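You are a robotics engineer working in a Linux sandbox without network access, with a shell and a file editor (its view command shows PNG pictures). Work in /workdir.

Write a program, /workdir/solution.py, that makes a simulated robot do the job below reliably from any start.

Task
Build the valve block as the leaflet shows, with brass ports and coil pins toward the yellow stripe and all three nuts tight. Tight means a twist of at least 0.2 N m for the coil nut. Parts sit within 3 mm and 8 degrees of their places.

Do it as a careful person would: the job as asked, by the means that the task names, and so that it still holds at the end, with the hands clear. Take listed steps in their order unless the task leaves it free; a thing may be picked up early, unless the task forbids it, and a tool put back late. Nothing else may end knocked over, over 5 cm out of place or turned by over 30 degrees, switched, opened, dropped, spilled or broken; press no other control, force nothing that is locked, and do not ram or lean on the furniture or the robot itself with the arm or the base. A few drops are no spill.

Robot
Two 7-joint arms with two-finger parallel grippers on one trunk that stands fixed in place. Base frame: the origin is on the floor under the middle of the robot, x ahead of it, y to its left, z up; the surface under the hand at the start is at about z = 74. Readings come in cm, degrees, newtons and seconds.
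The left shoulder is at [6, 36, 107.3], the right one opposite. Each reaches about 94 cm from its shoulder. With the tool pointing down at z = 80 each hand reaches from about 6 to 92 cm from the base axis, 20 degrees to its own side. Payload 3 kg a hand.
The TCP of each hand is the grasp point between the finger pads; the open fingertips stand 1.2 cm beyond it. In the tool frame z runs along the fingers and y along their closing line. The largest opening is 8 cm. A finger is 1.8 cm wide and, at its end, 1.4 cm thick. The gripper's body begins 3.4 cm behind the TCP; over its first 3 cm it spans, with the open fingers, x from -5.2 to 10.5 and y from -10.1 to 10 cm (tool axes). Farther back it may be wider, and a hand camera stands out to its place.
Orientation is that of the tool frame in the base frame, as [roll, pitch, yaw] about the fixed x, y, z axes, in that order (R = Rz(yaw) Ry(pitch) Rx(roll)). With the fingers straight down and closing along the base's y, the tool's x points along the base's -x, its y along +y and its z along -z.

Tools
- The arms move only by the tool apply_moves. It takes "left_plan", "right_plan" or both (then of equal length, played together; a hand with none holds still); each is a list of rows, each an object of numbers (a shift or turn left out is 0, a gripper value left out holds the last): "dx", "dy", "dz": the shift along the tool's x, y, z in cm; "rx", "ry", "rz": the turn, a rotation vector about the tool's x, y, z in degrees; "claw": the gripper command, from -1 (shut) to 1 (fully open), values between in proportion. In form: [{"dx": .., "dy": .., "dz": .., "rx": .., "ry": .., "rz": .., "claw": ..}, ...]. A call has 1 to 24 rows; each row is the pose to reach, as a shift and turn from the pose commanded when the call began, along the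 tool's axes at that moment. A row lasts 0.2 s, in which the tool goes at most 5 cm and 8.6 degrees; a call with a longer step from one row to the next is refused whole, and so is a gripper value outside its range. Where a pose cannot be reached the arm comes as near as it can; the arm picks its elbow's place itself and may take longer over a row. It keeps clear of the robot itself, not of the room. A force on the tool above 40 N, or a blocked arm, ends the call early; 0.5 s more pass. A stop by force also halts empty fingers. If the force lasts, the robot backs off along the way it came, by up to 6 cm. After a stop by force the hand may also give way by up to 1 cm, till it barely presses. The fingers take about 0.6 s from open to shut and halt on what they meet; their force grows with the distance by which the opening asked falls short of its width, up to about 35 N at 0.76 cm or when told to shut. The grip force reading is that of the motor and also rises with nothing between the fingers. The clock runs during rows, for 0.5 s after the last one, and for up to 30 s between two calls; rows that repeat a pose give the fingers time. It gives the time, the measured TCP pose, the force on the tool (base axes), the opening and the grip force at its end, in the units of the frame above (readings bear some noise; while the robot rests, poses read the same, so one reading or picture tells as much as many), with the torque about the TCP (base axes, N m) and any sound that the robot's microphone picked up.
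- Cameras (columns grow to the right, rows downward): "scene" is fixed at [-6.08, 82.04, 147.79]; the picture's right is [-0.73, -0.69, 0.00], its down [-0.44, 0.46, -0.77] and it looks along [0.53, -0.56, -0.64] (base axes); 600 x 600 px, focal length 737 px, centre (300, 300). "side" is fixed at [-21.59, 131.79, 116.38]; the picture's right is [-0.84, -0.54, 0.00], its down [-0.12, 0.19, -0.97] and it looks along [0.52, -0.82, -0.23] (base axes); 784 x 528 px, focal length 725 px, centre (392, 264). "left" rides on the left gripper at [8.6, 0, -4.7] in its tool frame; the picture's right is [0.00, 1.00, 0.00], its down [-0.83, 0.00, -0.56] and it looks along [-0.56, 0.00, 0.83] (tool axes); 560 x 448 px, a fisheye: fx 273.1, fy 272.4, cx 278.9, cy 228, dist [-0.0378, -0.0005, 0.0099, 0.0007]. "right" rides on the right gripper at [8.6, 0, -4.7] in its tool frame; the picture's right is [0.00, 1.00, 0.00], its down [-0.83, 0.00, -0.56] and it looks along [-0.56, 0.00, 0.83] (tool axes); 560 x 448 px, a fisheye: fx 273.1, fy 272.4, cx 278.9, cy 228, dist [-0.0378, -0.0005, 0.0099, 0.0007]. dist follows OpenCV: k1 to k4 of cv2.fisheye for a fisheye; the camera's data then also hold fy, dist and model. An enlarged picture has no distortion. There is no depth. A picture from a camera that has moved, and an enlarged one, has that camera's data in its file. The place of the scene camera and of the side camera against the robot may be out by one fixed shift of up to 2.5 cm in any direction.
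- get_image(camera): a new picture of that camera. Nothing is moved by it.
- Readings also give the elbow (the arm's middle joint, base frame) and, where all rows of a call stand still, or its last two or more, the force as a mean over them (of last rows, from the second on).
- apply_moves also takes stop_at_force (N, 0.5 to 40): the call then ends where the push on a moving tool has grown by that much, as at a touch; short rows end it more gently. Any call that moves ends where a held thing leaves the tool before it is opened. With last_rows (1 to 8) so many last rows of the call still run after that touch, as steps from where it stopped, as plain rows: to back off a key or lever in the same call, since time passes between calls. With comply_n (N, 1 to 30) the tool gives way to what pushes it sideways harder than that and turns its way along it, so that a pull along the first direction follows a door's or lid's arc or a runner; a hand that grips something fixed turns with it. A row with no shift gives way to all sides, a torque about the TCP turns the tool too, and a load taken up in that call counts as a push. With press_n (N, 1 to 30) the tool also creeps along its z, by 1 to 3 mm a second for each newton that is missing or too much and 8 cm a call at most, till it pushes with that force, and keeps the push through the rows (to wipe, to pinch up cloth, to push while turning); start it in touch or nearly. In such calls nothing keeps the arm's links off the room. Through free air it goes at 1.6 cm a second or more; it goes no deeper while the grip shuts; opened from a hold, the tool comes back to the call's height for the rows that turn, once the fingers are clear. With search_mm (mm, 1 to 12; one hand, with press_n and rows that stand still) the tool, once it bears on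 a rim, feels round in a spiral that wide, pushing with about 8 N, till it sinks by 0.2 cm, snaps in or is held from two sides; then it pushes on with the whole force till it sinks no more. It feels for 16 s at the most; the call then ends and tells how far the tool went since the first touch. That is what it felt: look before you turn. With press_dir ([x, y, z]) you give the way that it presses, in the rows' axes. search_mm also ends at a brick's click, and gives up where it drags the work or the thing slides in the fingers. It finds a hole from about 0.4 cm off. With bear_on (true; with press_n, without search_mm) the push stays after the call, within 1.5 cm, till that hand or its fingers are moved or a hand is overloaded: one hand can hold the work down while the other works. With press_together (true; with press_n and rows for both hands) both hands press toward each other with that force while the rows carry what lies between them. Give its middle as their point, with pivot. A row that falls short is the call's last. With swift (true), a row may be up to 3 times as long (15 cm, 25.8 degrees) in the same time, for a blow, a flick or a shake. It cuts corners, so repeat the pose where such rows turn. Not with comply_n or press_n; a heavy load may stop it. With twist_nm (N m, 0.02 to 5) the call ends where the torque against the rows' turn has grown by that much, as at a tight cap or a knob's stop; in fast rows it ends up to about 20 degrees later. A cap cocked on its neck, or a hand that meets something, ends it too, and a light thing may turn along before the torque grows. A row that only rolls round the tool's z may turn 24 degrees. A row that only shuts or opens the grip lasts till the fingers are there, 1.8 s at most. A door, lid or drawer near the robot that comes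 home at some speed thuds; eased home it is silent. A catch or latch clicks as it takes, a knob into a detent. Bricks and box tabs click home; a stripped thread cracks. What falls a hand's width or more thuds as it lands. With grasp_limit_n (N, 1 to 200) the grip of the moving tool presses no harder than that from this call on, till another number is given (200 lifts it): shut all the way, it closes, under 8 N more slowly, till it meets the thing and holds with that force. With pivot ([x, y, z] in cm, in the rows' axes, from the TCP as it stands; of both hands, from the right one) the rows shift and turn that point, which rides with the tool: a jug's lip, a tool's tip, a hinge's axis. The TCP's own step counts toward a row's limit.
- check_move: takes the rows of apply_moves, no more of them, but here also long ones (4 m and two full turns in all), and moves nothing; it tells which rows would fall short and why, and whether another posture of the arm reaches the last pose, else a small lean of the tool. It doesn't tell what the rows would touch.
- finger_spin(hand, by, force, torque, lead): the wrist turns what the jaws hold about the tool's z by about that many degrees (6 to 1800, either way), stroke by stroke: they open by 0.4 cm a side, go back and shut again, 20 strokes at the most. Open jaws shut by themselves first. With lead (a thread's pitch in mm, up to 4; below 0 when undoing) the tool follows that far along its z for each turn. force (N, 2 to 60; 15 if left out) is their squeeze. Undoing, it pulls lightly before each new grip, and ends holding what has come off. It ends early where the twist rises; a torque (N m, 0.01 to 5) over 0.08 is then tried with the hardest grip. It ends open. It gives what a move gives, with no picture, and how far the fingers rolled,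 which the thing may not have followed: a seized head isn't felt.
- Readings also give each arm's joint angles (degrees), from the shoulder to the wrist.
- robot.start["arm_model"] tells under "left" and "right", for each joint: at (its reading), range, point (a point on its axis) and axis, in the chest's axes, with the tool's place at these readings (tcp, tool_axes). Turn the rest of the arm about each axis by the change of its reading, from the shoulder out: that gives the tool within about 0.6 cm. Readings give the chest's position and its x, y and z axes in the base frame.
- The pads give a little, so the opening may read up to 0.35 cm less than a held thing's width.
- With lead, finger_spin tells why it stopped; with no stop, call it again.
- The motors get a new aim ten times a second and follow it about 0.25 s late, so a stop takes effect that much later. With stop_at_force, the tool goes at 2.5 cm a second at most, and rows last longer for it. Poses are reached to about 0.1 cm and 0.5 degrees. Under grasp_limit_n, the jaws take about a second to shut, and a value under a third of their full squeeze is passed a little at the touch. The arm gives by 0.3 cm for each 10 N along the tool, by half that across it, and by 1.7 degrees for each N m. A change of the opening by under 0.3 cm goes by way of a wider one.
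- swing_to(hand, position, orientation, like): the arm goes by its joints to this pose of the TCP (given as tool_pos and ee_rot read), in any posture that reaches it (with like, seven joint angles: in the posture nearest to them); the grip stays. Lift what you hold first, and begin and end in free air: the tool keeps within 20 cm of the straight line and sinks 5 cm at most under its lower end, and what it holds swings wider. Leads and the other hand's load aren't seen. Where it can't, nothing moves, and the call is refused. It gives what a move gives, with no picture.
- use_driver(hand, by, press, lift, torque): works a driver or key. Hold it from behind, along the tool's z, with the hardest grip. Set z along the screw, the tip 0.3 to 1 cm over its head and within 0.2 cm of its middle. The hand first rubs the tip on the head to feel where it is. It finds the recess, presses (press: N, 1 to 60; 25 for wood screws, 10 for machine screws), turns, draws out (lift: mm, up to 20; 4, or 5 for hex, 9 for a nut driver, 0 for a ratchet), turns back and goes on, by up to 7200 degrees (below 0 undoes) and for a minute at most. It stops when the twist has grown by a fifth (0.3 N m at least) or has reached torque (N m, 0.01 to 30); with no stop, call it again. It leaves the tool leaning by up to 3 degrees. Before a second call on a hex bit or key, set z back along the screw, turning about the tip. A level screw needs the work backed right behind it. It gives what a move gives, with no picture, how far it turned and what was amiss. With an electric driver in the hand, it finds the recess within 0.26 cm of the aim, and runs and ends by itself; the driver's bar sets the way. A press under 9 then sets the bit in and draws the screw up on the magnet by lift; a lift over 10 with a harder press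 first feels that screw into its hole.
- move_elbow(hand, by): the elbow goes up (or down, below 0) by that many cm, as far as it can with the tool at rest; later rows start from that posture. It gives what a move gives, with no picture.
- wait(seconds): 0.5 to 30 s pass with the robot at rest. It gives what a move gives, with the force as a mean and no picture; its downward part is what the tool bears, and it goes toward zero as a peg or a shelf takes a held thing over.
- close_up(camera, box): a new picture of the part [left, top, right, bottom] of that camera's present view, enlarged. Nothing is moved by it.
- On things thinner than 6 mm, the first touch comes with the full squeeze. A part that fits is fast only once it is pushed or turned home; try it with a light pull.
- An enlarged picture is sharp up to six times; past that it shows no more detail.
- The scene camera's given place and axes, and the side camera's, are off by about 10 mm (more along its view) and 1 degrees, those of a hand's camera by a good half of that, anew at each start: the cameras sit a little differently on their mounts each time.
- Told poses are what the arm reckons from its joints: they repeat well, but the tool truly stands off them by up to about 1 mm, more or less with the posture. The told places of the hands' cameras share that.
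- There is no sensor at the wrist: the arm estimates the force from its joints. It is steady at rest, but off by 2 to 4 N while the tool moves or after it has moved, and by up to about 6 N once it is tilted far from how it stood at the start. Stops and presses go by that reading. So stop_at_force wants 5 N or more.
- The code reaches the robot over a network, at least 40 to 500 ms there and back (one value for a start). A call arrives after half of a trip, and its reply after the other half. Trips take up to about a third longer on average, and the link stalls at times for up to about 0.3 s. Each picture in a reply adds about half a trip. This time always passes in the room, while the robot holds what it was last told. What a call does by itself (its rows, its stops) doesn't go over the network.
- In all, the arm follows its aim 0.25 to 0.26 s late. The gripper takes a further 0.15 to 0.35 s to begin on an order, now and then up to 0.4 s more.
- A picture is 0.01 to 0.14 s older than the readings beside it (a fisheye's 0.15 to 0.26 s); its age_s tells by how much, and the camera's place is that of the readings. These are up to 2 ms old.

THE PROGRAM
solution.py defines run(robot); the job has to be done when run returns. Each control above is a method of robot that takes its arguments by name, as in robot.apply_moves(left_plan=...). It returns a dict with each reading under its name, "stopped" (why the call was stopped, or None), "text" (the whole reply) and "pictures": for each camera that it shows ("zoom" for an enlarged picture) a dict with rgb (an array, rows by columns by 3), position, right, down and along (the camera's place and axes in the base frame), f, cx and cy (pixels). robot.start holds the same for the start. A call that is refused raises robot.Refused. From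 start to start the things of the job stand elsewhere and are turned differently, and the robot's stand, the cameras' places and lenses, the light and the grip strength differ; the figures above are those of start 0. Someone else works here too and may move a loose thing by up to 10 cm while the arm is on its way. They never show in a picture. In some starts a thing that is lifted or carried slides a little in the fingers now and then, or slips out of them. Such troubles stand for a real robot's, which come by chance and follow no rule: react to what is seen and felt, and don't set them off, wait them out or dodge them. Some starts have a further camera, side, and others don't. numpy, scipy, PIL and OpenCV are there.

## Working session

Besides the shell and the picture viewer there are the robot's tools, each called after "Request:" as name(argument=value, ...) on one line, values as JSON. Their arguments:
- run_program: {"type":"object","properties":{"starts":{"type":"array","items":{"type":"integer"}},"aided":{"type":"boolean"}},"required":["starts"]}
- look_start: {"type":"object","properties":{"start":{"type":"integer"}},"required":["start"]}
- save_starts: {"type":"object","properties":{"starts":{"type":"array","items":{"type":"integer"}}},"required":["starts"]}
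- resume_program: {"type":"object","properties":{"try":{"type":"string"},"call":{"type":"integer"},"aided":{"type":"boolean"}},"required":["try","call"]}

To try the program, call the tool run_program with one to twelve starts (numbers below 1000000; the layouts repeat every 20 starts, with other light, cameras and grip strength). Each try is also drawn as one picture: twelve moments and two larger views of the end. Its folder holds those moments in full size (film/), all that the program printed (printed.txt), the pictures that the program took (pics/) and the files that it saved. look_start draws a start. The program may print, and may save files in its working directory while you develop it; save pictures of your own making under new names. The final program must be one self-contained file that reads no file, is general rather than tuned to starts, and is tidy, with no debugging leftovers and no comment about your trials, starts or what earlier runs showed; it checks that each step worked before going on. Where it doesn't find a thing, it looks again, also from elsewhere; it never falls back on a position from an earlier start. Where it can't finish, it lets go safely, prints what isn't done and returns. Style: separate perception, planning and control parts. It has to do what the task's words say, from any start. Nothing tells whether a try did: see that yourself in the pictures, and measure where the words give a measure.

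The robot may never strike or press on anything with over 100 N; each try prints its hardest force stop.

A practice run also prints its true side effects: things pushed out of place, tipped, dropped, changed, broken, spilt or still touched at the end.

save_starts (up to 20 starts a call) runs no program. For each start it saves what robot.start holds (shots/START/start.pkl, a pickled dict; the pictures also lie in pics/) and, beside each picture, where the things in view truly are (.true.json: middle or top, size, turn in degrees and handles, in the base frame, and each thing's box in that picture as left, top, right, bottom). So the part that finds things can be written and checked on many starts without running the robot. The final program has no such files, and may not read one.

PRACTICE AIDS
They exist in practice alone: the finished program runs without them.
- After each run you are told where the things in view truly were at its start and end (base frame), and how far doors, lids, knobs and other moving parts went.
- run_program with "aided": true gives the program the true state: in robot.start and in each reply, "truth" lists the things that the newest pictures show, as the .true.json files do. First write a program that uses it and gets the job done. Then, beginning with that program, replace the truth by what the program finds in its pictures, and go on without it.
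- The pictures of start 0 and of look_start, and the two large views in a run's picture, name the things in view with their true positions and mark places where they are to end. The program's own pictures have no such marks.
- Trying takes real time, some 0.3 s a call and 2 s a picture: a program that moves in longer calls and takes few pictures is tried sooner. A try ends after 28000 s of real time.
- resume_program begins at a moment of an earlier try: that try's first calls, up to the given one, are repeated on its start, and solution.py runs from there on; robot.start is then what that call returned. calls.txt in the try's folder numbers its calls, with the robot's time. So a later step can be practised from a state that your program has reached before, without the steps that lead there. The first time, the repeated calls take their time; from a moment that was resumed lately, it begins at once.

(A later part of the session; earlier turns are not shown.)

```bash
cd /workdir && wc -l src/*.py dev/*.py && cat src/a_geo.py
```

```text
   246 src/a_geo.py
   581 src/b_see.py
   179 src/c_kin.py
   189 src/d_plan.py
   116 src/e_ctl.py
   340 src/f_job.py
    56 dev/base.py
    47 dev/cal0.py
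    22 dev/col.py
    62 dev/collect.py
     6 dev/data.py
    60 dev/hooks.py
    15 dev/kin.py
    14 dev/lib.py
    22 dev/meas.py
    22 dev/meas2.py
     9 dev/meas3.py
    14 dev/mont.py
    18 dev/orth.py
    25 dev/probe.py
    11 dev/summ.py
    20 dev/t_cal.py
    13 dev/t_held.py
    18 dev/t_part.py
    31 dev/t_plan.py
    27 dev/t_sur.py
    17 dev/t_v.py
     4 dev/t_x.py
  2184 total
"""Builds the valve block of the leaflet: seal plates, bodies, coils, then tight nuts.

Lengths are in cm, angles in degrees, poses are 4 x 4 matrices in the base frame.
A part's own frame lies on its underside, on the axis of its bore; its ports or pins
point along -y, as the manifold's yellow stripe does.
"""
import copy
import functools
import itertools
from collections import namedtuple

import cv2
import numpy as np
from numpy.linalg import inv, norm
from scipy.optimize import least_squares
from scipy.spatial.transform import Rotation

# ======================================================================================
# Geometry and the shapes of the things
# ======================================================================================

TABLE = 74.0
BLOCK_TOP = 2.8
POST_TOP = 9.0
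REST_HEIGHT = 1.4
STATIONS = (-5.5, 0.0, 5.5)
POST_Y = 1.0
LAYERS = ("plate", "body", "coil", "nut")
SEAT = {"plate": 2.8, "body": 3.2, "coil": 5.4, "nut": 8.2}
THREAD_PITCH = 0.15
LEAFLET_LEAN = 28.0
LEAFLET_BODIES = ((-6.6, 0, 7.4), (-2.9, 0, 6.7), (0.8, 0, 5.8))
UP, FRONT = np.array([0.0, 0.0, 1.0]), np.array([0.0, -1.0, 0.0])


class Failure(Exception):
    """A step did not work."""


def shift(x=0.0, y=0.0, z=0.0):
    pose = np.eye(4)
    pose[:3, 3] = x, y, z
    return pose


def turn(axis, degrees):
    i, j = {"x": (1, 2), "y": (2, 0), "z": (0, 1)}[axis]
    pose = np.eye(4)
    pose[i, i] = pose[j, j] = np.cos(np.radians(degrees))
    pose[j, i] = np.sin(np.radians(degrees))
    pose[i, j] = -pose[j, i]
    return pose


def to_pose(vector):
    """The pose of a shift and a rotation vector."""
    pose = shift(*vector[:3])
    pose[:3, :3] = cv2.Rodrigues(np.radians(np.asarray(vector[3:], float)))[0]
    return pose


def to_vector(pose):
    return np.r_[pose[:3, 3], Rotation.from_matrix(pose[:3, :3]).as_rotvec(degrees=True)]


def moved(pose, points):
    return np.asarray(points, float) @ pose[:3, :3].T + pose[:3, 3]


def raised(pose, height):
    return shift(z=height) @ pose


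def level(pose, height=TABLE):
    return raised(pose, height - pose[2, 3])


def upright(pose):
    return shift(*pose[:2, 3], TABLE) @ turn("z", heading(pose[:3, 0]))


def wrapped(degrees):
    return (degrees + 180.0) % 360.0 - 180.0


def heading(vector):
    return np.degrees(np.arctan2(vector[1], vector[0]))


def gap(a, b):
    """Distance and angle between two poses."""
    vector = to_vector(inv(a) @ b)
    return norm(vector[:3]), norm(vector[3:])


def near(a, b, distance, angle):
    return bool(np.all(np.array(gap(a, b)) <= (distance, angle)))


def hand_pose(position, yaw, pitch=0.0):
    """Fingers down; at yaw 0 the camera is on the robot's side, and pitch lifts it."""
    return shift(*position) @ turn("z", yaw) @ turn("y", 180.0 + pitch)


def station_pose(station, height):
    return shift(STATIONS[station], POST_Y, height)


def corners(low, high):
    return np.array(list(itertools.product(*zip(low, high))), float)


def slab(low, high, corner=0.0, fillet=0.0):
    """Surface points of a box with rounded upright edges and rounded level edges."""
    low, high = np.array(low, float), np.array(high, float)
    if not corner:
        return corners(low, high)
    middle, inner = (low + high) / 2, (high - low) / 2 - (corner, corner, fillet)
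    around, up = np.meshgrid(np.linspace(0, np.pi / 2, 5), np.linspace(0, np.pi / 2, 4 if fillet else 1))
    radius = corner - fillet + fillet * np.cos(up)
    octant = np.stack([radius * np.cos(around), radius * np.sin(around), fillet * np.sin(up)], -1)
    return np.concatenate([middle + sign * (inner + octant.reshape(-1, 3))
                           for sign in corners((-1, -1, -1), (1, 1, 1))])


def ring(centre, diameter, axis=2):
    angle = np.linspace(0, 2 * np.pi, 32, endpoint=False)
    circle = np.c_[np.cos(angle), np.sin(angle), 0 * angle] * diameter / 2
    return np.roll(circle, axis + 1, axis=1) + centre


Solid = namedtuple("Solid", "points colour weight marks", defaults=(1.0, ()))
Mark = namedtuple("Mark", "points colour weight normal", defaults=(1.0, UP))


def plate_solids():
    holes = [((0, 0), 1.3), ((0, -2.9), 0.7), ((-0.65, -1.6), 0.42), ((0.65, -1.6), 0.42)]
    return [Solid(slab((-1.4, -4, 0), (1.4, 2, 0.4), 0.35), "green",
                  marks=[Mark(ring((*at, 0.4), size), "hole") for at, size in holes])]


def body_solids(colour):
    marks = [Mark(ring((0, 0, 2.2), 1.3), None, 2.0),
             Mark(corners((-0.55, -3.55, 2.2), (0.55, -2.45, 2.2)), "white", 0.5),
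             Mark(ring((0, 0, 0), 1.3), None, normal=-UP)]
    return [Solid(slab((-1.4, -4, 0), (1.4, 2, 2.2), 0.25), colour, marks=marks),
            Solid(corners((-1.2, 1.75, 2.2), (1.2, 1.95, 2.4)), colour, 0.0),
            Solid(np.r_[ring((0, -4, 1.1), 1.2, 1), ring((0, -4.65, 1.1), 1.0, 1)], "yellow", 0.0),
            Solid(np.r_[ring((0, -4.65, 1.1), 0.9, 1), ring((0, -4.8, 1.1), 0.9, 1)], "blue", 0.0)]


def coil_solids():
    marks = [Mark(ring((0, 0, 2.8), 2.1), "grey", 2.0), Mark(ring((0, 0, 2.8), 1.3), "black"),
             Mark(ring((0, 0, 0), 1.3), "black", normal=-UP)]
    return [Solid(slab((-1.4, -1.6, 0), (1.4, 1.6, 2.8), 0.35), "black", marks=marks),
            Solid(corners((-1.1, -1.9, 0.3), (1.1, -1.6, 2.5)), "white", 0.0),
            Solid(corners((-0.7, -2.8, 0.6), (0.7, -1.9, 1.9)), None, 0.0)]


def nut_solids():
    marks = [Mark(ring((0, 0, 1.5), 1.07), None, 2.0), Mark(ring((0, 0, 0), 1.07), None, 2.0, -UP)]
    return [Solid(np.r_[ring((0, 0, 0), 2.0), ring((0, 0, 0.3), 2.55), ring((0, 0, 1.5), 2.52)],
                  "yellow", marks=marks)]


def block_solids():
    marks = [Mark(corners((-8.45, -3.15, BLOCK_TOP), (8.45, 3.15, BLOCK_TOP)), "grey", 0.0)]
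    marks += [Mark(ring((x + side, -0.6, BLOCK_TOP), 0.48), "black", 3.0)
              for x in STATIONS for side in (-0.65, 0.65)]
    marks.append(Mark(corners((-8.3, -3.2, 1.6), (8.3, -3.2, 2.3)), "yellow", 0.0, FRONT))
    return [Solid(slab((-8.5, -3.2, 0), (8.5, 3.2, BLOCK_TOP), 0.15, 0.15), "metal", marks=marks),
            Solid(np.r_[ring((8.5, 0, 1.4), 1.7, 0), ring((10.4, 0, 1.4), 1.1, 0)], "yellow", 0.0),
            Solid(np.r_[ring((-8.5, 0, 1.4), 1.6, 0), ring((-9.4, 0, 1.4), 1.2, 0)], None, 0.0)]


def post_solids(station, covered):
    """What shows of a station's post and dowel when they are covered up to that height."""
    x, solids = STATIONS[station], []
    if covered < 3.9:
        solids.append(Solid(np.r_[ring((x, -1.9, covered), 0.6), ring((x, -1.9, 3.9), 0.6)], None, 0.0))
    if covered < POST_TOP:
        top = ring((x, POST_Y, POST_TOP), 0.8)
        rings = [ring((x, POST_Y, z), size) for z, size in ((covered, 1.2), (8.0, 1.2)) if covered < 8]
        rings += [ring((x, POST_Y, covered), 1.0), ring((x, POST_Y, POST_TOP - 0.1), 1.0), top]
        solids.append(Solid(np.concatenate(rings), None, 0.5, [Mark(top, None)]))
    return solids


def solids_at(pose, solids):
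    return [solid._replace(points=moved(pose, solid.points),
                           marks=[mark._replace(points=moved(pose, mark.points),
                                                normal=pose[:3, :3] @ mark.normal) for mark in solid.marks])
            for solid in solids]


class Kind:
    """A sort of thing: its main colour, its shape and the box that holds it."""

    def __init__(self, name, layer, colour, model, low, high):
        self.name, self.layer, self.colour, self.model = name, layer, colour, model
        self.low, self.high = np.array(low, float), np.array(high, float)
        self.middle = middle_of(model)


def middle_of(model):
    return model[0][0].points.mean(0)


def block_model(stacks):
    """The manifold with the kinds of part that are stacked on its stations."""
    model = [block_solids()]
    for station, stack in enumerate(stacks):
        model += [solids_at(station_pose(station, SEAT[kind.layer]), kind.model[0]) for kind in stack]
        if len(stack) < len(LAYERS):
            model.append(post_solids(station, SEAT[LAYERS[len(stack)]]))
    return model


PLATE = Kind("seal plate", "plate", "green", [plate_solids()], (-1.4, -4, 0), (1.4, 2, 0.4))
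BODIES = [Kind(f"{colour} body", "body", colour, [body_solids(colour)], (-1.4, -4.8, 0), (1.4, 2, 2.4))
          for colour in ("blue", "red", "yellow")]
COIL = Kind("coil", "coil", "black", [coil_solids()], (-1.4, -2.8, 0), (1.4, 1.6, 2.8))
NUT = Kind("nut", "nut", "yellow", [nut_solids()], (-1.3, -1.3, 0), (1.3, 1.3, 1.5))
MANIFOLD = Kind("manifold", None, "grey", block_model([[], [], []]), (-9.4, -3.2, 0), (10.4, 3.2, POST_TOP))

Box = namedtuple("Box", "pose half radius", defaults=(0.0,))


def box(low, high, pose=np.eye(4)):
    low, high = np.array(low, float), np.array(high, float)
    return Box(pose @ shift(*(low + high) / 2), abs(high - low) / 2)


def hand_boxes(opening, pose=np.eye(4)):
    """The hand in its tool frame: fingers, body, side box, wrist, camera and its stalk."""
    pad = opening / 2
    camera = pose @ shift(8.6, 0, -4.7) @ turn("y", -34)
    fingers = [box((-0.9, side * inner, top), (0.9, side * outer, tip), pose) for side in (-1, 1)
               for inner, outer, top, tip in ((pad, pad + 1.45, -0.9, 1.2), (pad + 0.8, pad + 2.2, -1.9, -0.9),
                                              (pad + 0.8, pad + 3.0, -3.4, -1.9))]
    return fingers + [box((-2.1, -10.1, -6.5), (2.1, 10.1, -3.43), pose),
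                      box((-3.1, -10.4, -17.5), (3.1, 10.4, -6.5), pose),
                      box((-5.2, -1.9, -10), (-2.1, 1.9, -4.53), pose),
                      box((-4.6, -4.6, -29), (4.6, 4.6, -10.5), pose),
                      box((-1.45, -1.45, -1.45), (1.45, 1.45, 1.45), camera),
                      box((-7.5, -0.7, -0.6), (-1.45, 0.7, 0.6), camera)]
```

```bash
cd /workdir && cat src/e_ctl.py src/f_job.py
```

```text
# ======================================================================================
# Control
# ======================================================================================

TOUCH = 7.0


class Arm:
    """One arm with its gripper and camera."""

    def __init__(self, robot, side, readings):
        self.robot, self.side, self.readings = robot, side, readings
        self.chain = Chain(robot.start, side)
        self.aim = self.pose
        self.camera = HandCamera(robot, self)
        self.load = None

    def reading(self, name):
        return np.array(self.readings[f"{self.side}_{name}"], float)

    @property
    def pose(self):
        pose = shift(*self.reading("tool_pos"))
        pose[:3, :3] = Rotation.from_euler("xyz", self.reading("ee_rot"), degrees=True).as_matrix()
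        return pose

    @property
    def joints(self):
        return self.reading("joint angles")

    @property
    def width(self):
        return float(self.reading("width"))

    def boxes(self):
        return arm_boxes(self.chain, self.joints, self.pose, self.width)

    def load_boxes(self):
        return [Thing(self.load.kind, self.pose @ self.load.pose).box(0.3)] if self.load else []

    def follow(self, poses, opening=None, **options):
        """Moves through the poses, and tells why it stopped if it did."""
        for first in range(0, len(poses), 21):
            batch = poses[first:first + 21]
            rows = [dict(zip(("dx", "dy", "dz", "rx", "ry", "rz"), to_vector(inv(self.aim) @ pose).round(4).tolist()))
                    for pose in batch]
            if opening is not None:
                rows[0]["claw"] = opening / 4 - 1
            reply = self.robot.apply_moves(**{self.side + "_plan": rows}, **options)
            self.readings.update(reply)
            self.aim = batch[-1]
            if reply["stopped"] or not near(self.aim, self.pose, 0.9, 2.5):
                self.aim = self.pose
                return reply["stopped"] or "it fell short"
        return None

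    def move(self, poses, opening=None, **options):
        stopped = self.follow(poses, opening, **options)
        if stopped:
            raise Failure(f"the {self.side} arm stopped: {stopped}")

    def slide(self, goal, step=2.0, **options):
        self.move(self.chain.line(self.aim, goal, step), **options)

    def rise(self, height):
        if height > self.aim[2, 3]:
            goal = level(self.aim, height)
            self.move([*self.chain.line(self.aim, goal, 1.2), goal])

    def lower(self, height, step=0.5):
        """Goes down to a height or to a touch, and tells how far short of the height it ended."""
        stopped = self.follow(self.chain.line(self.aim, raised(self.aim, height - self.pose[2, 3]), step),
                              stop_at_force=TOUCH)
        self.check_load()
        return self.pose[2, 3] - height if stopped else 0.0

    def settle(self, goal, tolerance=0.04):
        """Moves to a pose close by, and makes up for what the arm falls short."""
        for gain in (1.0, 0.7, 0.7):
            if not near(self.pose, goal, tolerance, 0.5):
                self.slide(self.aim @ to_pose(gain * to_vector(inv(self.pose) @ goal)), 0.8)

    def grip(self, opening):
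        self.follow([self.aim], opening)

    def check_load(self):
        if self.load and self.width < 2.0:
            raise Failure(f"the {self.load.kind.name} slipped from the hand")

    def change_posture(self, goal):
        """Swings the elbow round in small steps while the hand stays."""
        pose, start = self.pose, self.joints
        position, orientation = self.reading("tool_pos").tolist(), self.reading("ee_rot").tolist()
        for between in np.linspace(start, goal, int(abs(goal - start).max() / 20) + 2)[1:]:
            like = self.chain.solve(pose, between)
            if like is not None:
                self.readings.update(self.robot.swing_to(hand=self.side, position=position, orientation=orientation,
                                                         like=like.tolist()))
                self.aim = pose

    def travel(self, goal, obstacles, opening=None):
        width = max(self.width, opening or 0.0)
        for leg in plan_route(self.chain, self.joints, self.aim, goal, width, obstacles):
            if leg.posture is not None:
                self.change_posture(leg.posture)
            self.move([*leg.poses, *(leg.poses[-1:] or [self.aim])], opening)
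        if not near(self.aim, self.pose, 0.25, 0.8):
            self.aim = self.pose
        self.check_load()

    def roll(self, angle, step=22.0, opening=None, **options):
        """Sets the grip, then rolls the hand about its axis."""
        angles = np.linspace(0, angle, int(abs(angle) / step) + 2)
        return self.follow([self.aim @ turn("z", part) for part in angles], opening, **options)


class Job:
    """The steps of building the valve block."""

    PARKING = {"left": hand_pose((42, 50, 108), 0, 12), "right": hand_pose((48, -32, 108), 0, 15)}
    SURVEY = {"left": ((46, 35, -5), (48, 20, 15)), "right": ((48, -19, -5), (48, -5, 15))}
    CALIBRATION = ((-125, 5, 18), (-65, 30, 21), (0, -5, 21), (60, 5, 17), (125, 20, 19))
    ATTEMPTS = 7
    FREE_TURNS = 3.9
    SEATED_TWIST, MOST_TWIST = 0.27, 0.7

    def __init__(self, robot):
        self.robot = robot
        self.troubles = (Failure, robot.Refused)
        readings = dict(robot.start)
        self.arms = [Arm(robot, side, readings) for side in ("left", "right")]
        self.bench = Bench()
        self.planner = Planner(self.bench, self.arms)
        self.surveys = 0
        self.tight = set()

    # ---- Getting about and looking ----

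    def other(self, arm):
        return self.arms[1 - self.arms.index(arm)]

    def go(self, arm, goal, opening=None):
        arm.travel(goal, self.bench.obstacles() + self.other(arm).boxes(), None if arm.load else opening)

    def park(self, arm):
        if not near(arm.pose, self.PARKING[arm.side], 1, 3):
            self.go(arm, self.PARKING[arm.side])

    def work_at(self, arm, goal, opening=None):
        self.park(self.other(arm))
        self.go(arm, goal, opening)

    def look(self, arm):
        return arm.camera.wide().without(arm.load_boxes() + self.other(arm).boxes())

    def survey(self):
        """Views of the whole table, each time from somewhat different places."""
        ahead, aside, yaw = ((0, 0, 0), (7, -4, 15), (-5, 4, -15))[self.surveys % 3]
        self.surveys += 1
        views = {}
        for arm in sorted(self.arms, key=lambda arm: gap(arm.pose, self.PARKING[arm.side])[0], reverse=True):
            views[arm] = []
            stands = [hand_pose((x + ahead, y + aside, 108), yaw, pitch) for x, y, pitch in self.SURVEY[arm.side]]
            for pose in [*stands[::-1], self.PARKING[arm.side]]:
                self.work_at(arm, pose, SHUT)
                views[arm].append(self.look(arm))
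        return views

    def calibrate(self, arm):
        """Finds how the arm's camera sits on its mount, from views all round the manifold."""
        bench, sightings = self.bench, []
        for roll, pitch, distance in self.CALIBRATION:
            middle = moved(bench.manifold, (0, 0, BLOCK_TOP))
            pose = self.planner.viewpoint(arm, middle, roll, pitch, distance)
            if pose is not None:
                self.work_at(arm, pose, OPEN)
                view = arm.camera.zoom(middle, 11)
                fit = sight_bare_manifold(view, bench.manifold)
                if fit.agreement > 0.55:
                    sightings.append((view, fit.pose))
        if len(sightings) < 3:
            raise Failure("the manifold was not seen well enough")
        error, fit = calibrate(sightings, MANIFOLD.model, upright(sightings[0][1]))
        if fit.agreement < 0.5:
            raise Failure("the views of the manifold do not agree")
        arm.camera.error, bench.manifold = arm.camera.error @ error, fit.pose
        return error

    def get_ready(self):
        """Finds everything, and returns the bodies in the order that the leaflet shows."""
        views = self.survey()
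        self.bench.find_fixtures(sum(views.values(), []))
        errors = {arm: self.calibrate(arm) for arm in self.arms[::-1]}
        views = [view.corrected(errors[arm]) for arm in self.arms for view in views[arm]]
        self.bench.leaflet = find_leaflet(views)
        self.bench.find_parts(views)
        return read_leaflet(views, self.bench.leaflet)

    def take_stock(self):
        views = sum(self.survey().values(), [])
        self.bench.find_fixtures(views)
        self.bench.find_parts(views)

    def check_station(self, arm, kind, station):
        """Looks from where the hand is; tells where such a part sits on that post, if one does."""
        self.bench.sight_manifold(self.look(arm).without([Thing(kind, self.bench.seat(station, kind)).box(0.3)]))
        view = arm.camera.zoom(moved(self.bench.seat(station, kind), kind.middle), 6)
        return self.bench.sight_on_post(view, kind, station)

    def visit_station(self, kind, station):
        """Goes to look at a station; tells where such a part sits on its post, if one does."""
        above = self.bench.manifold @ station_pose(station, POST_TOP + 4)
        for yaw, arm in itertools.product((90, 270), self.arms):
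            if self.planner.accessible(arm, above @ hand_pose((0, 0, 0), yaw), OPEN, self.bench.obstacles(), 1.0):
                self.work_at(arm, above @ hand_pose((0, 0, 0), yaw), OPEN)
                return self.check_station(arm, kind, station)
        raise Failure("no hand can get over the manifold")

    # ---- Moving parts ----

    def take(self, thing, grasp):
        """Picks a part up; returns the change that its pose in the hand shows from then on."""
        arm = grasp.arm
        pose = thing.pose @ grip_pose(thing, grasp.yaw + grasp.twist, grasp.pitch)
        arm.settle(raised(pose, 2.5), 0.08)
        if arm.lower(pose[2, 3]) > 0.3:
            raise Failure(f"the fingers met something beside the {thing.kind.name}")
        arm.grip(SHUT)
        if arm.width < 2.0:
            raise Failure(f"the fingers missed the {thing.kind.name}")
        held, planned = inv(arm.pose) @ thing.pose, inv(grip_pose(thing, grasp.yaw, grasp.pitch))
        if not grasp.twist:
            planned[[0, 2], 3] = held[[0, 2], 3]
        arm.load = Thing(thing.kind, planned)

    def see_load(self, arm):
        """The pose in the hand at which the held part shows."""
        view = arm.camera.zoom(moved(arm.pose, arm.load.middle), 4.0)
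        return sight_in_hand(view, arm.load.kind, arm.pose, arm.load.pose)

    def let_go(self, arm, opening):
        arm.grip(opening)
        arm.load = None
        arm.rise(TRAVEL_HEIGHT - 1)

    def set_down(self, arm, pose):
        goal = pose @ inv(arm.load.pose)
        self.work_at(arm, raised(goal, 3))
        arm.lower(goal[2, 3], 0.3)
        self.let_go(arm, min(8.0, arm.width + 1.6))

    def fetch(self, kind, station):
        """Picks up a part in a grip that suits the station; returns the arm and the part as it shows in its hand."""
        for _ in range(6):
            thing, grasp, relay = self.planner.transfer(kind, station)
            arm, expected = grasp.arm, thing.pose
            self.planner.setbacks.append((kind, arm, grasp.yaw))
            pose = thing.pose @ grip_pose(thing, grasp.yaw + grasp.twist, grasp.pitch)
            self.work_at(arm, raised(pose, LOOK_HEIGHT), grasp.opening)
            self.bench.sight_part(arm.camera.zoom(thing.middle, 6.5), thing)
            if near(thing.pose, expected, 1.6, 8) and self.planner.can_take(thing, grasp, self.bench.obstacles(but=thing)):
                self.take(thing, grasp)
                if relay is None:
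                    self.bench.loose.remove(thing)
                    return arm, self.see_load(arm)
                self.bench.loose.remove(thing)
                arm.rise(TRAVEL_HEIGHT)
                self.set_down(arm, relay)
                self.bench.loose.append(Thing(kind, relay))
            self.planner.setbacks.pop()
        raise Failure(f"no good grip on a {kind.name} was found")

    def carry_to_post(self, kind, station):
        """Brings a part to just over its post; returns the arm, and its pose for the part on its seat."""
        arm, first_seen = self.fetch(kind, station)
        over = POST_TOP - SEAT[kind.layer]
        arm.rise(TRAVEL_HEIGHT)
        self.go(arm, raised(self.bench.seat(station, kind) @ inv(arm.load.pose), over + 2.0))
        self.bench.sight_manifold(self.look(arm))
        arm.load.pose = self.see_load(arm) @ inv(first_seen) @ arm.load.pose
        seat = self.bench.seat(station, kind)
        if self.planner.release_height(kind, station, inv(arm.load.pose)) is None:
            raise Failure(f"the {kind.name} has slid too far in the fingers")
        arm.settle(raised(seat @ inv(arm.load.pose), over + 0.5))
        return arm, seat @ inv(arm.load.pose)

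    def slide_on(self, kind, station):
        """Slides a plate, body or coil down its post."""
        arm, seated = self.carry_to_post(kind, station)
        bottom = seated[2, 3] + self.planner.release_height(kind, station, inv(arm.load.pose))
        for yaw in (2.5, -5.0, 2.5, None):
            short = arm.lower(bottom, 0.3)
            if short < 0.25:
                break
            if yaw is None or short > POST_TOP - SEAT[kind.layer] - 1.5:
                raise Failure(f"the {kind.name} caught on its way down the post")
            axis = self.bench.seat(station, kind)
            arm.slide(raised(axis @ turn("z", yaw) @ inv(axis) @ arm.aim, 0.4), 0.3)
        self.let_go(arm, AJAR)
        return arm

    # ---- Nuts ----

    def screw_on(self, station):
        """Starts a nut on its thread and runs it down to a turn or so short of the coil."""
        arm, seated = self.carry_to_post(NUT, station)
        on_tip = seated[2, 3] + POST_TOP - SEAT["nut"]
        if not 0 < arm.lower(on_tip - 0.5, 0.06) < 0.9:
            raise Failure("the nut did not meet the tip of its post")
        axis = self.bench.seat(station, NUT)
        start = raised(arm.aim, -0.1)
        arm.move([axis @ shift(z=-THREAD_PITCH * angle / 360) @ turn("z", -angle) @ inv(axis) @ start
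                  for angle in np.linspace(8, 168, 21)])
        arm.grip(AJAR)
        arm.load, turned = None, 168.0
        first_yaw, stroke = self.planner.sweep(arm, station, self.bench.leaflet_boxes(), 0.5)
        if stroke < 60:
            raise Failure("there is no room to turn the nut")
        point = self.planner.nut_grip(station) + (POST_TOP - SEAT["nut"] - THREAD_PITCH * turned / 360) * UP
        arm.settle(hand_pose(point, first_yaw), 0.06)
        while turned < self.FREE_TURNS * 360 - 1:
            angle = min(stroke, self.FREE_TURNS * 360 - turned)
            arm.slide(raised(arm.aim, -THREAD_PITCH * angle / 360))
            if arm.roll(angle, opening=SHUT) or arm.width < 2.0:
                raise Failure("the nut did not run down its thread")
            arm.roll(-angle, opening=AJAR)
            turned += angle
        arm.rise(TRAVEL_HEIGHT)
        return arm

    def turn_until_tight(self, plan, station):
        """Turns a nut until two strokes running meet the wanted twist, then draws it up as far as the pads hold."""
        arm, start = plan.turner, hand_pose(self.planner.nut_grip(station) + 0.05 * UP, plan.first_yaw)

        def stroke(twist):
            arm.settle(start, 0.1)
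            arm.grip(SHUT)
            if arm.width < 2.0:
                raise Failure("the nut is not on its post")
            stopped = arm.roll(min(plan.stroke, 80), 4.1, twist_nm=twist)
            angle = gap(start, arm.pose)[1]
            arm.grip(AJAR)
            if stopped and "twist" not in stopped and "torque" not in stopped:
                raise Failure(f"the turning hand stopped: {stopped}")
            return angle, bool(stopped)

        turned, stops = 0.0, 0
        while stops < 2:
            angle, stopped = stroke(self.SEATED_TWIST)
            turned, stops = turned + angle, stops + 1 if stopped else 0
            if turned > 1100:
                raise Failure("the nut does not get tight")
        for _ in range(int(np.ceil(120 / min(plan.stroke, 80)))):
            stroke(self.MOST_TWIST)

    def tighten(self, plan, station):
        bench, turner, holder = self.bench, plan.turner, plan.holder
        self.work_at(holder, bench.manifold @ plan.path[0], plan.opening)
        path = [bench.manifold @ step for step in plan.path]
        holder.settle(path[0], 0.1)
        way_in = [holder.aim @ inv(path[0]) @ pose for a, b in zip(path, path[1:]) for pose in holder.chain.line(a, b, 0.7)]
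        entry = hand_pose(self.planner.nut_grip(station) + 0.3 * UP, plan.first_yaw - plan.stroke / 2)
        try:
            holder.move(way_in, stop_at_force=TOUCH + 3)
            holder.grip(SHUT)
            self.go(turner, raised(entry, 3.5), AJAR)
            bench.sight_manifold(self.look(turner))
            entry = hand_pose(self.planner.nut_grip(station) + 0.3 * UP, plan.first_yaw - plan.stroke / 2)
            turner.settle(raised(entry, 1.8), 0.06)
            if turner.lower(entry[2, 3]):
                raise Failure("the fingers met something beside the nut")
            self.turn_until_tight(plan, station)
            turner.slide(entry)
            turner.rise(entry[2, 3] + 3.5)
            bench.sight_manifold(self.look(turner))
            self.tight.add(station)
        finally:
            turner.grip(AJAR)
            self.park(turner)
            holder.grip(plan.opening)
            nearest = min(range(len(way_in)), key=lambda index: gap(way_in[index], holder.aim)[0])
            holder.follow(way_in[nearest::-1])

    # ---- The whole job ----

    def recover(self):
        """Draws the hands back, looks at the whole table again and sets down what is still held."""
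        for arm in self.arms:
            if arm.width < 2.0:
                arm.load = None
            if not arm.load and arm.pose[2, 3] < TRAVEL_HEIGHT - 2:
                arm.grip(max(AJAR, arm.width))
            arm.rise(TRAVEL_HEIGHT)
        self.take_stock()
        for arm in self.arms:
            if arm.load:
                thing = Thing(arm.load.kind, arm.pose @ arm.load.pose)
                place = next(self.planner.places(thing, arm, inv(arm.load.pose), arm.width + 1.6), None)
                if place is None:
                    raise Failure(f"there is no room to set the {thing.kind.name} down")
                self.set_down(arm, place)
                self.bench.loose.append(Thing(thing.kind, place))

    def fit(self, kind, station):
        for attempt in range(self.ATTEMPTS):
            try:
                place = None
                if attempt:
                    self.recover()
                    place = self.visit_station(kind, station)
                if place is None:
                    arm = self.screw_on(station) if kind is NUT else self.slide_on(kind, station)
                    place = self.check_station(arm, kind, station)
                if place is None or not near(place, np.eye(4), 0.45 if kind is NUT else 0.2, 180 if kind is NUT else 6):
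                    raise Failure(f"the {kind.name} is not on its seat")
                self.bench.stacks[station].append(kind)
                self.planner.setbacks.clear()
                return
            except self.troubles as trouble:
                print(f"Station {station + 1}: {trouble}.")
        raise Failure(f"the {kind.name} could not be fitted on station {station + 1}")

    def build(self):
        for attempt in range(3):
            try:
                bodies = self.get_ready()
                break
            except self.troubles as trouble:
                print(f"Looking again: {trouble}.")
        else:
            raise Failure("the things of the job were not found")
        for layer in ([PLATE] * 3, bodies, [COIL] * 3, [NUT] * 3):
            for station, kind in enumerate(layer):
                self.fit(kind, station)
        for station in range(len(STATIONS)):
            for plan in itertools.islice(self.planner.tightenings(station), 0, 12, 3):
                try:
                    self.tighten(plan, station)
                    break
                except self.troubles as trouble:
                    print(f"Tightening nut {station + 1}: {trouble}.")

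    def finish(self):
        for arm in self.arms:
            self.park(arm)


def run(robot):
    job = Job(robot)
    try:
        job.build()
    except job.troubles as trouble:
        print(f"Giving up: {trouble}.")
    job.finish()
```

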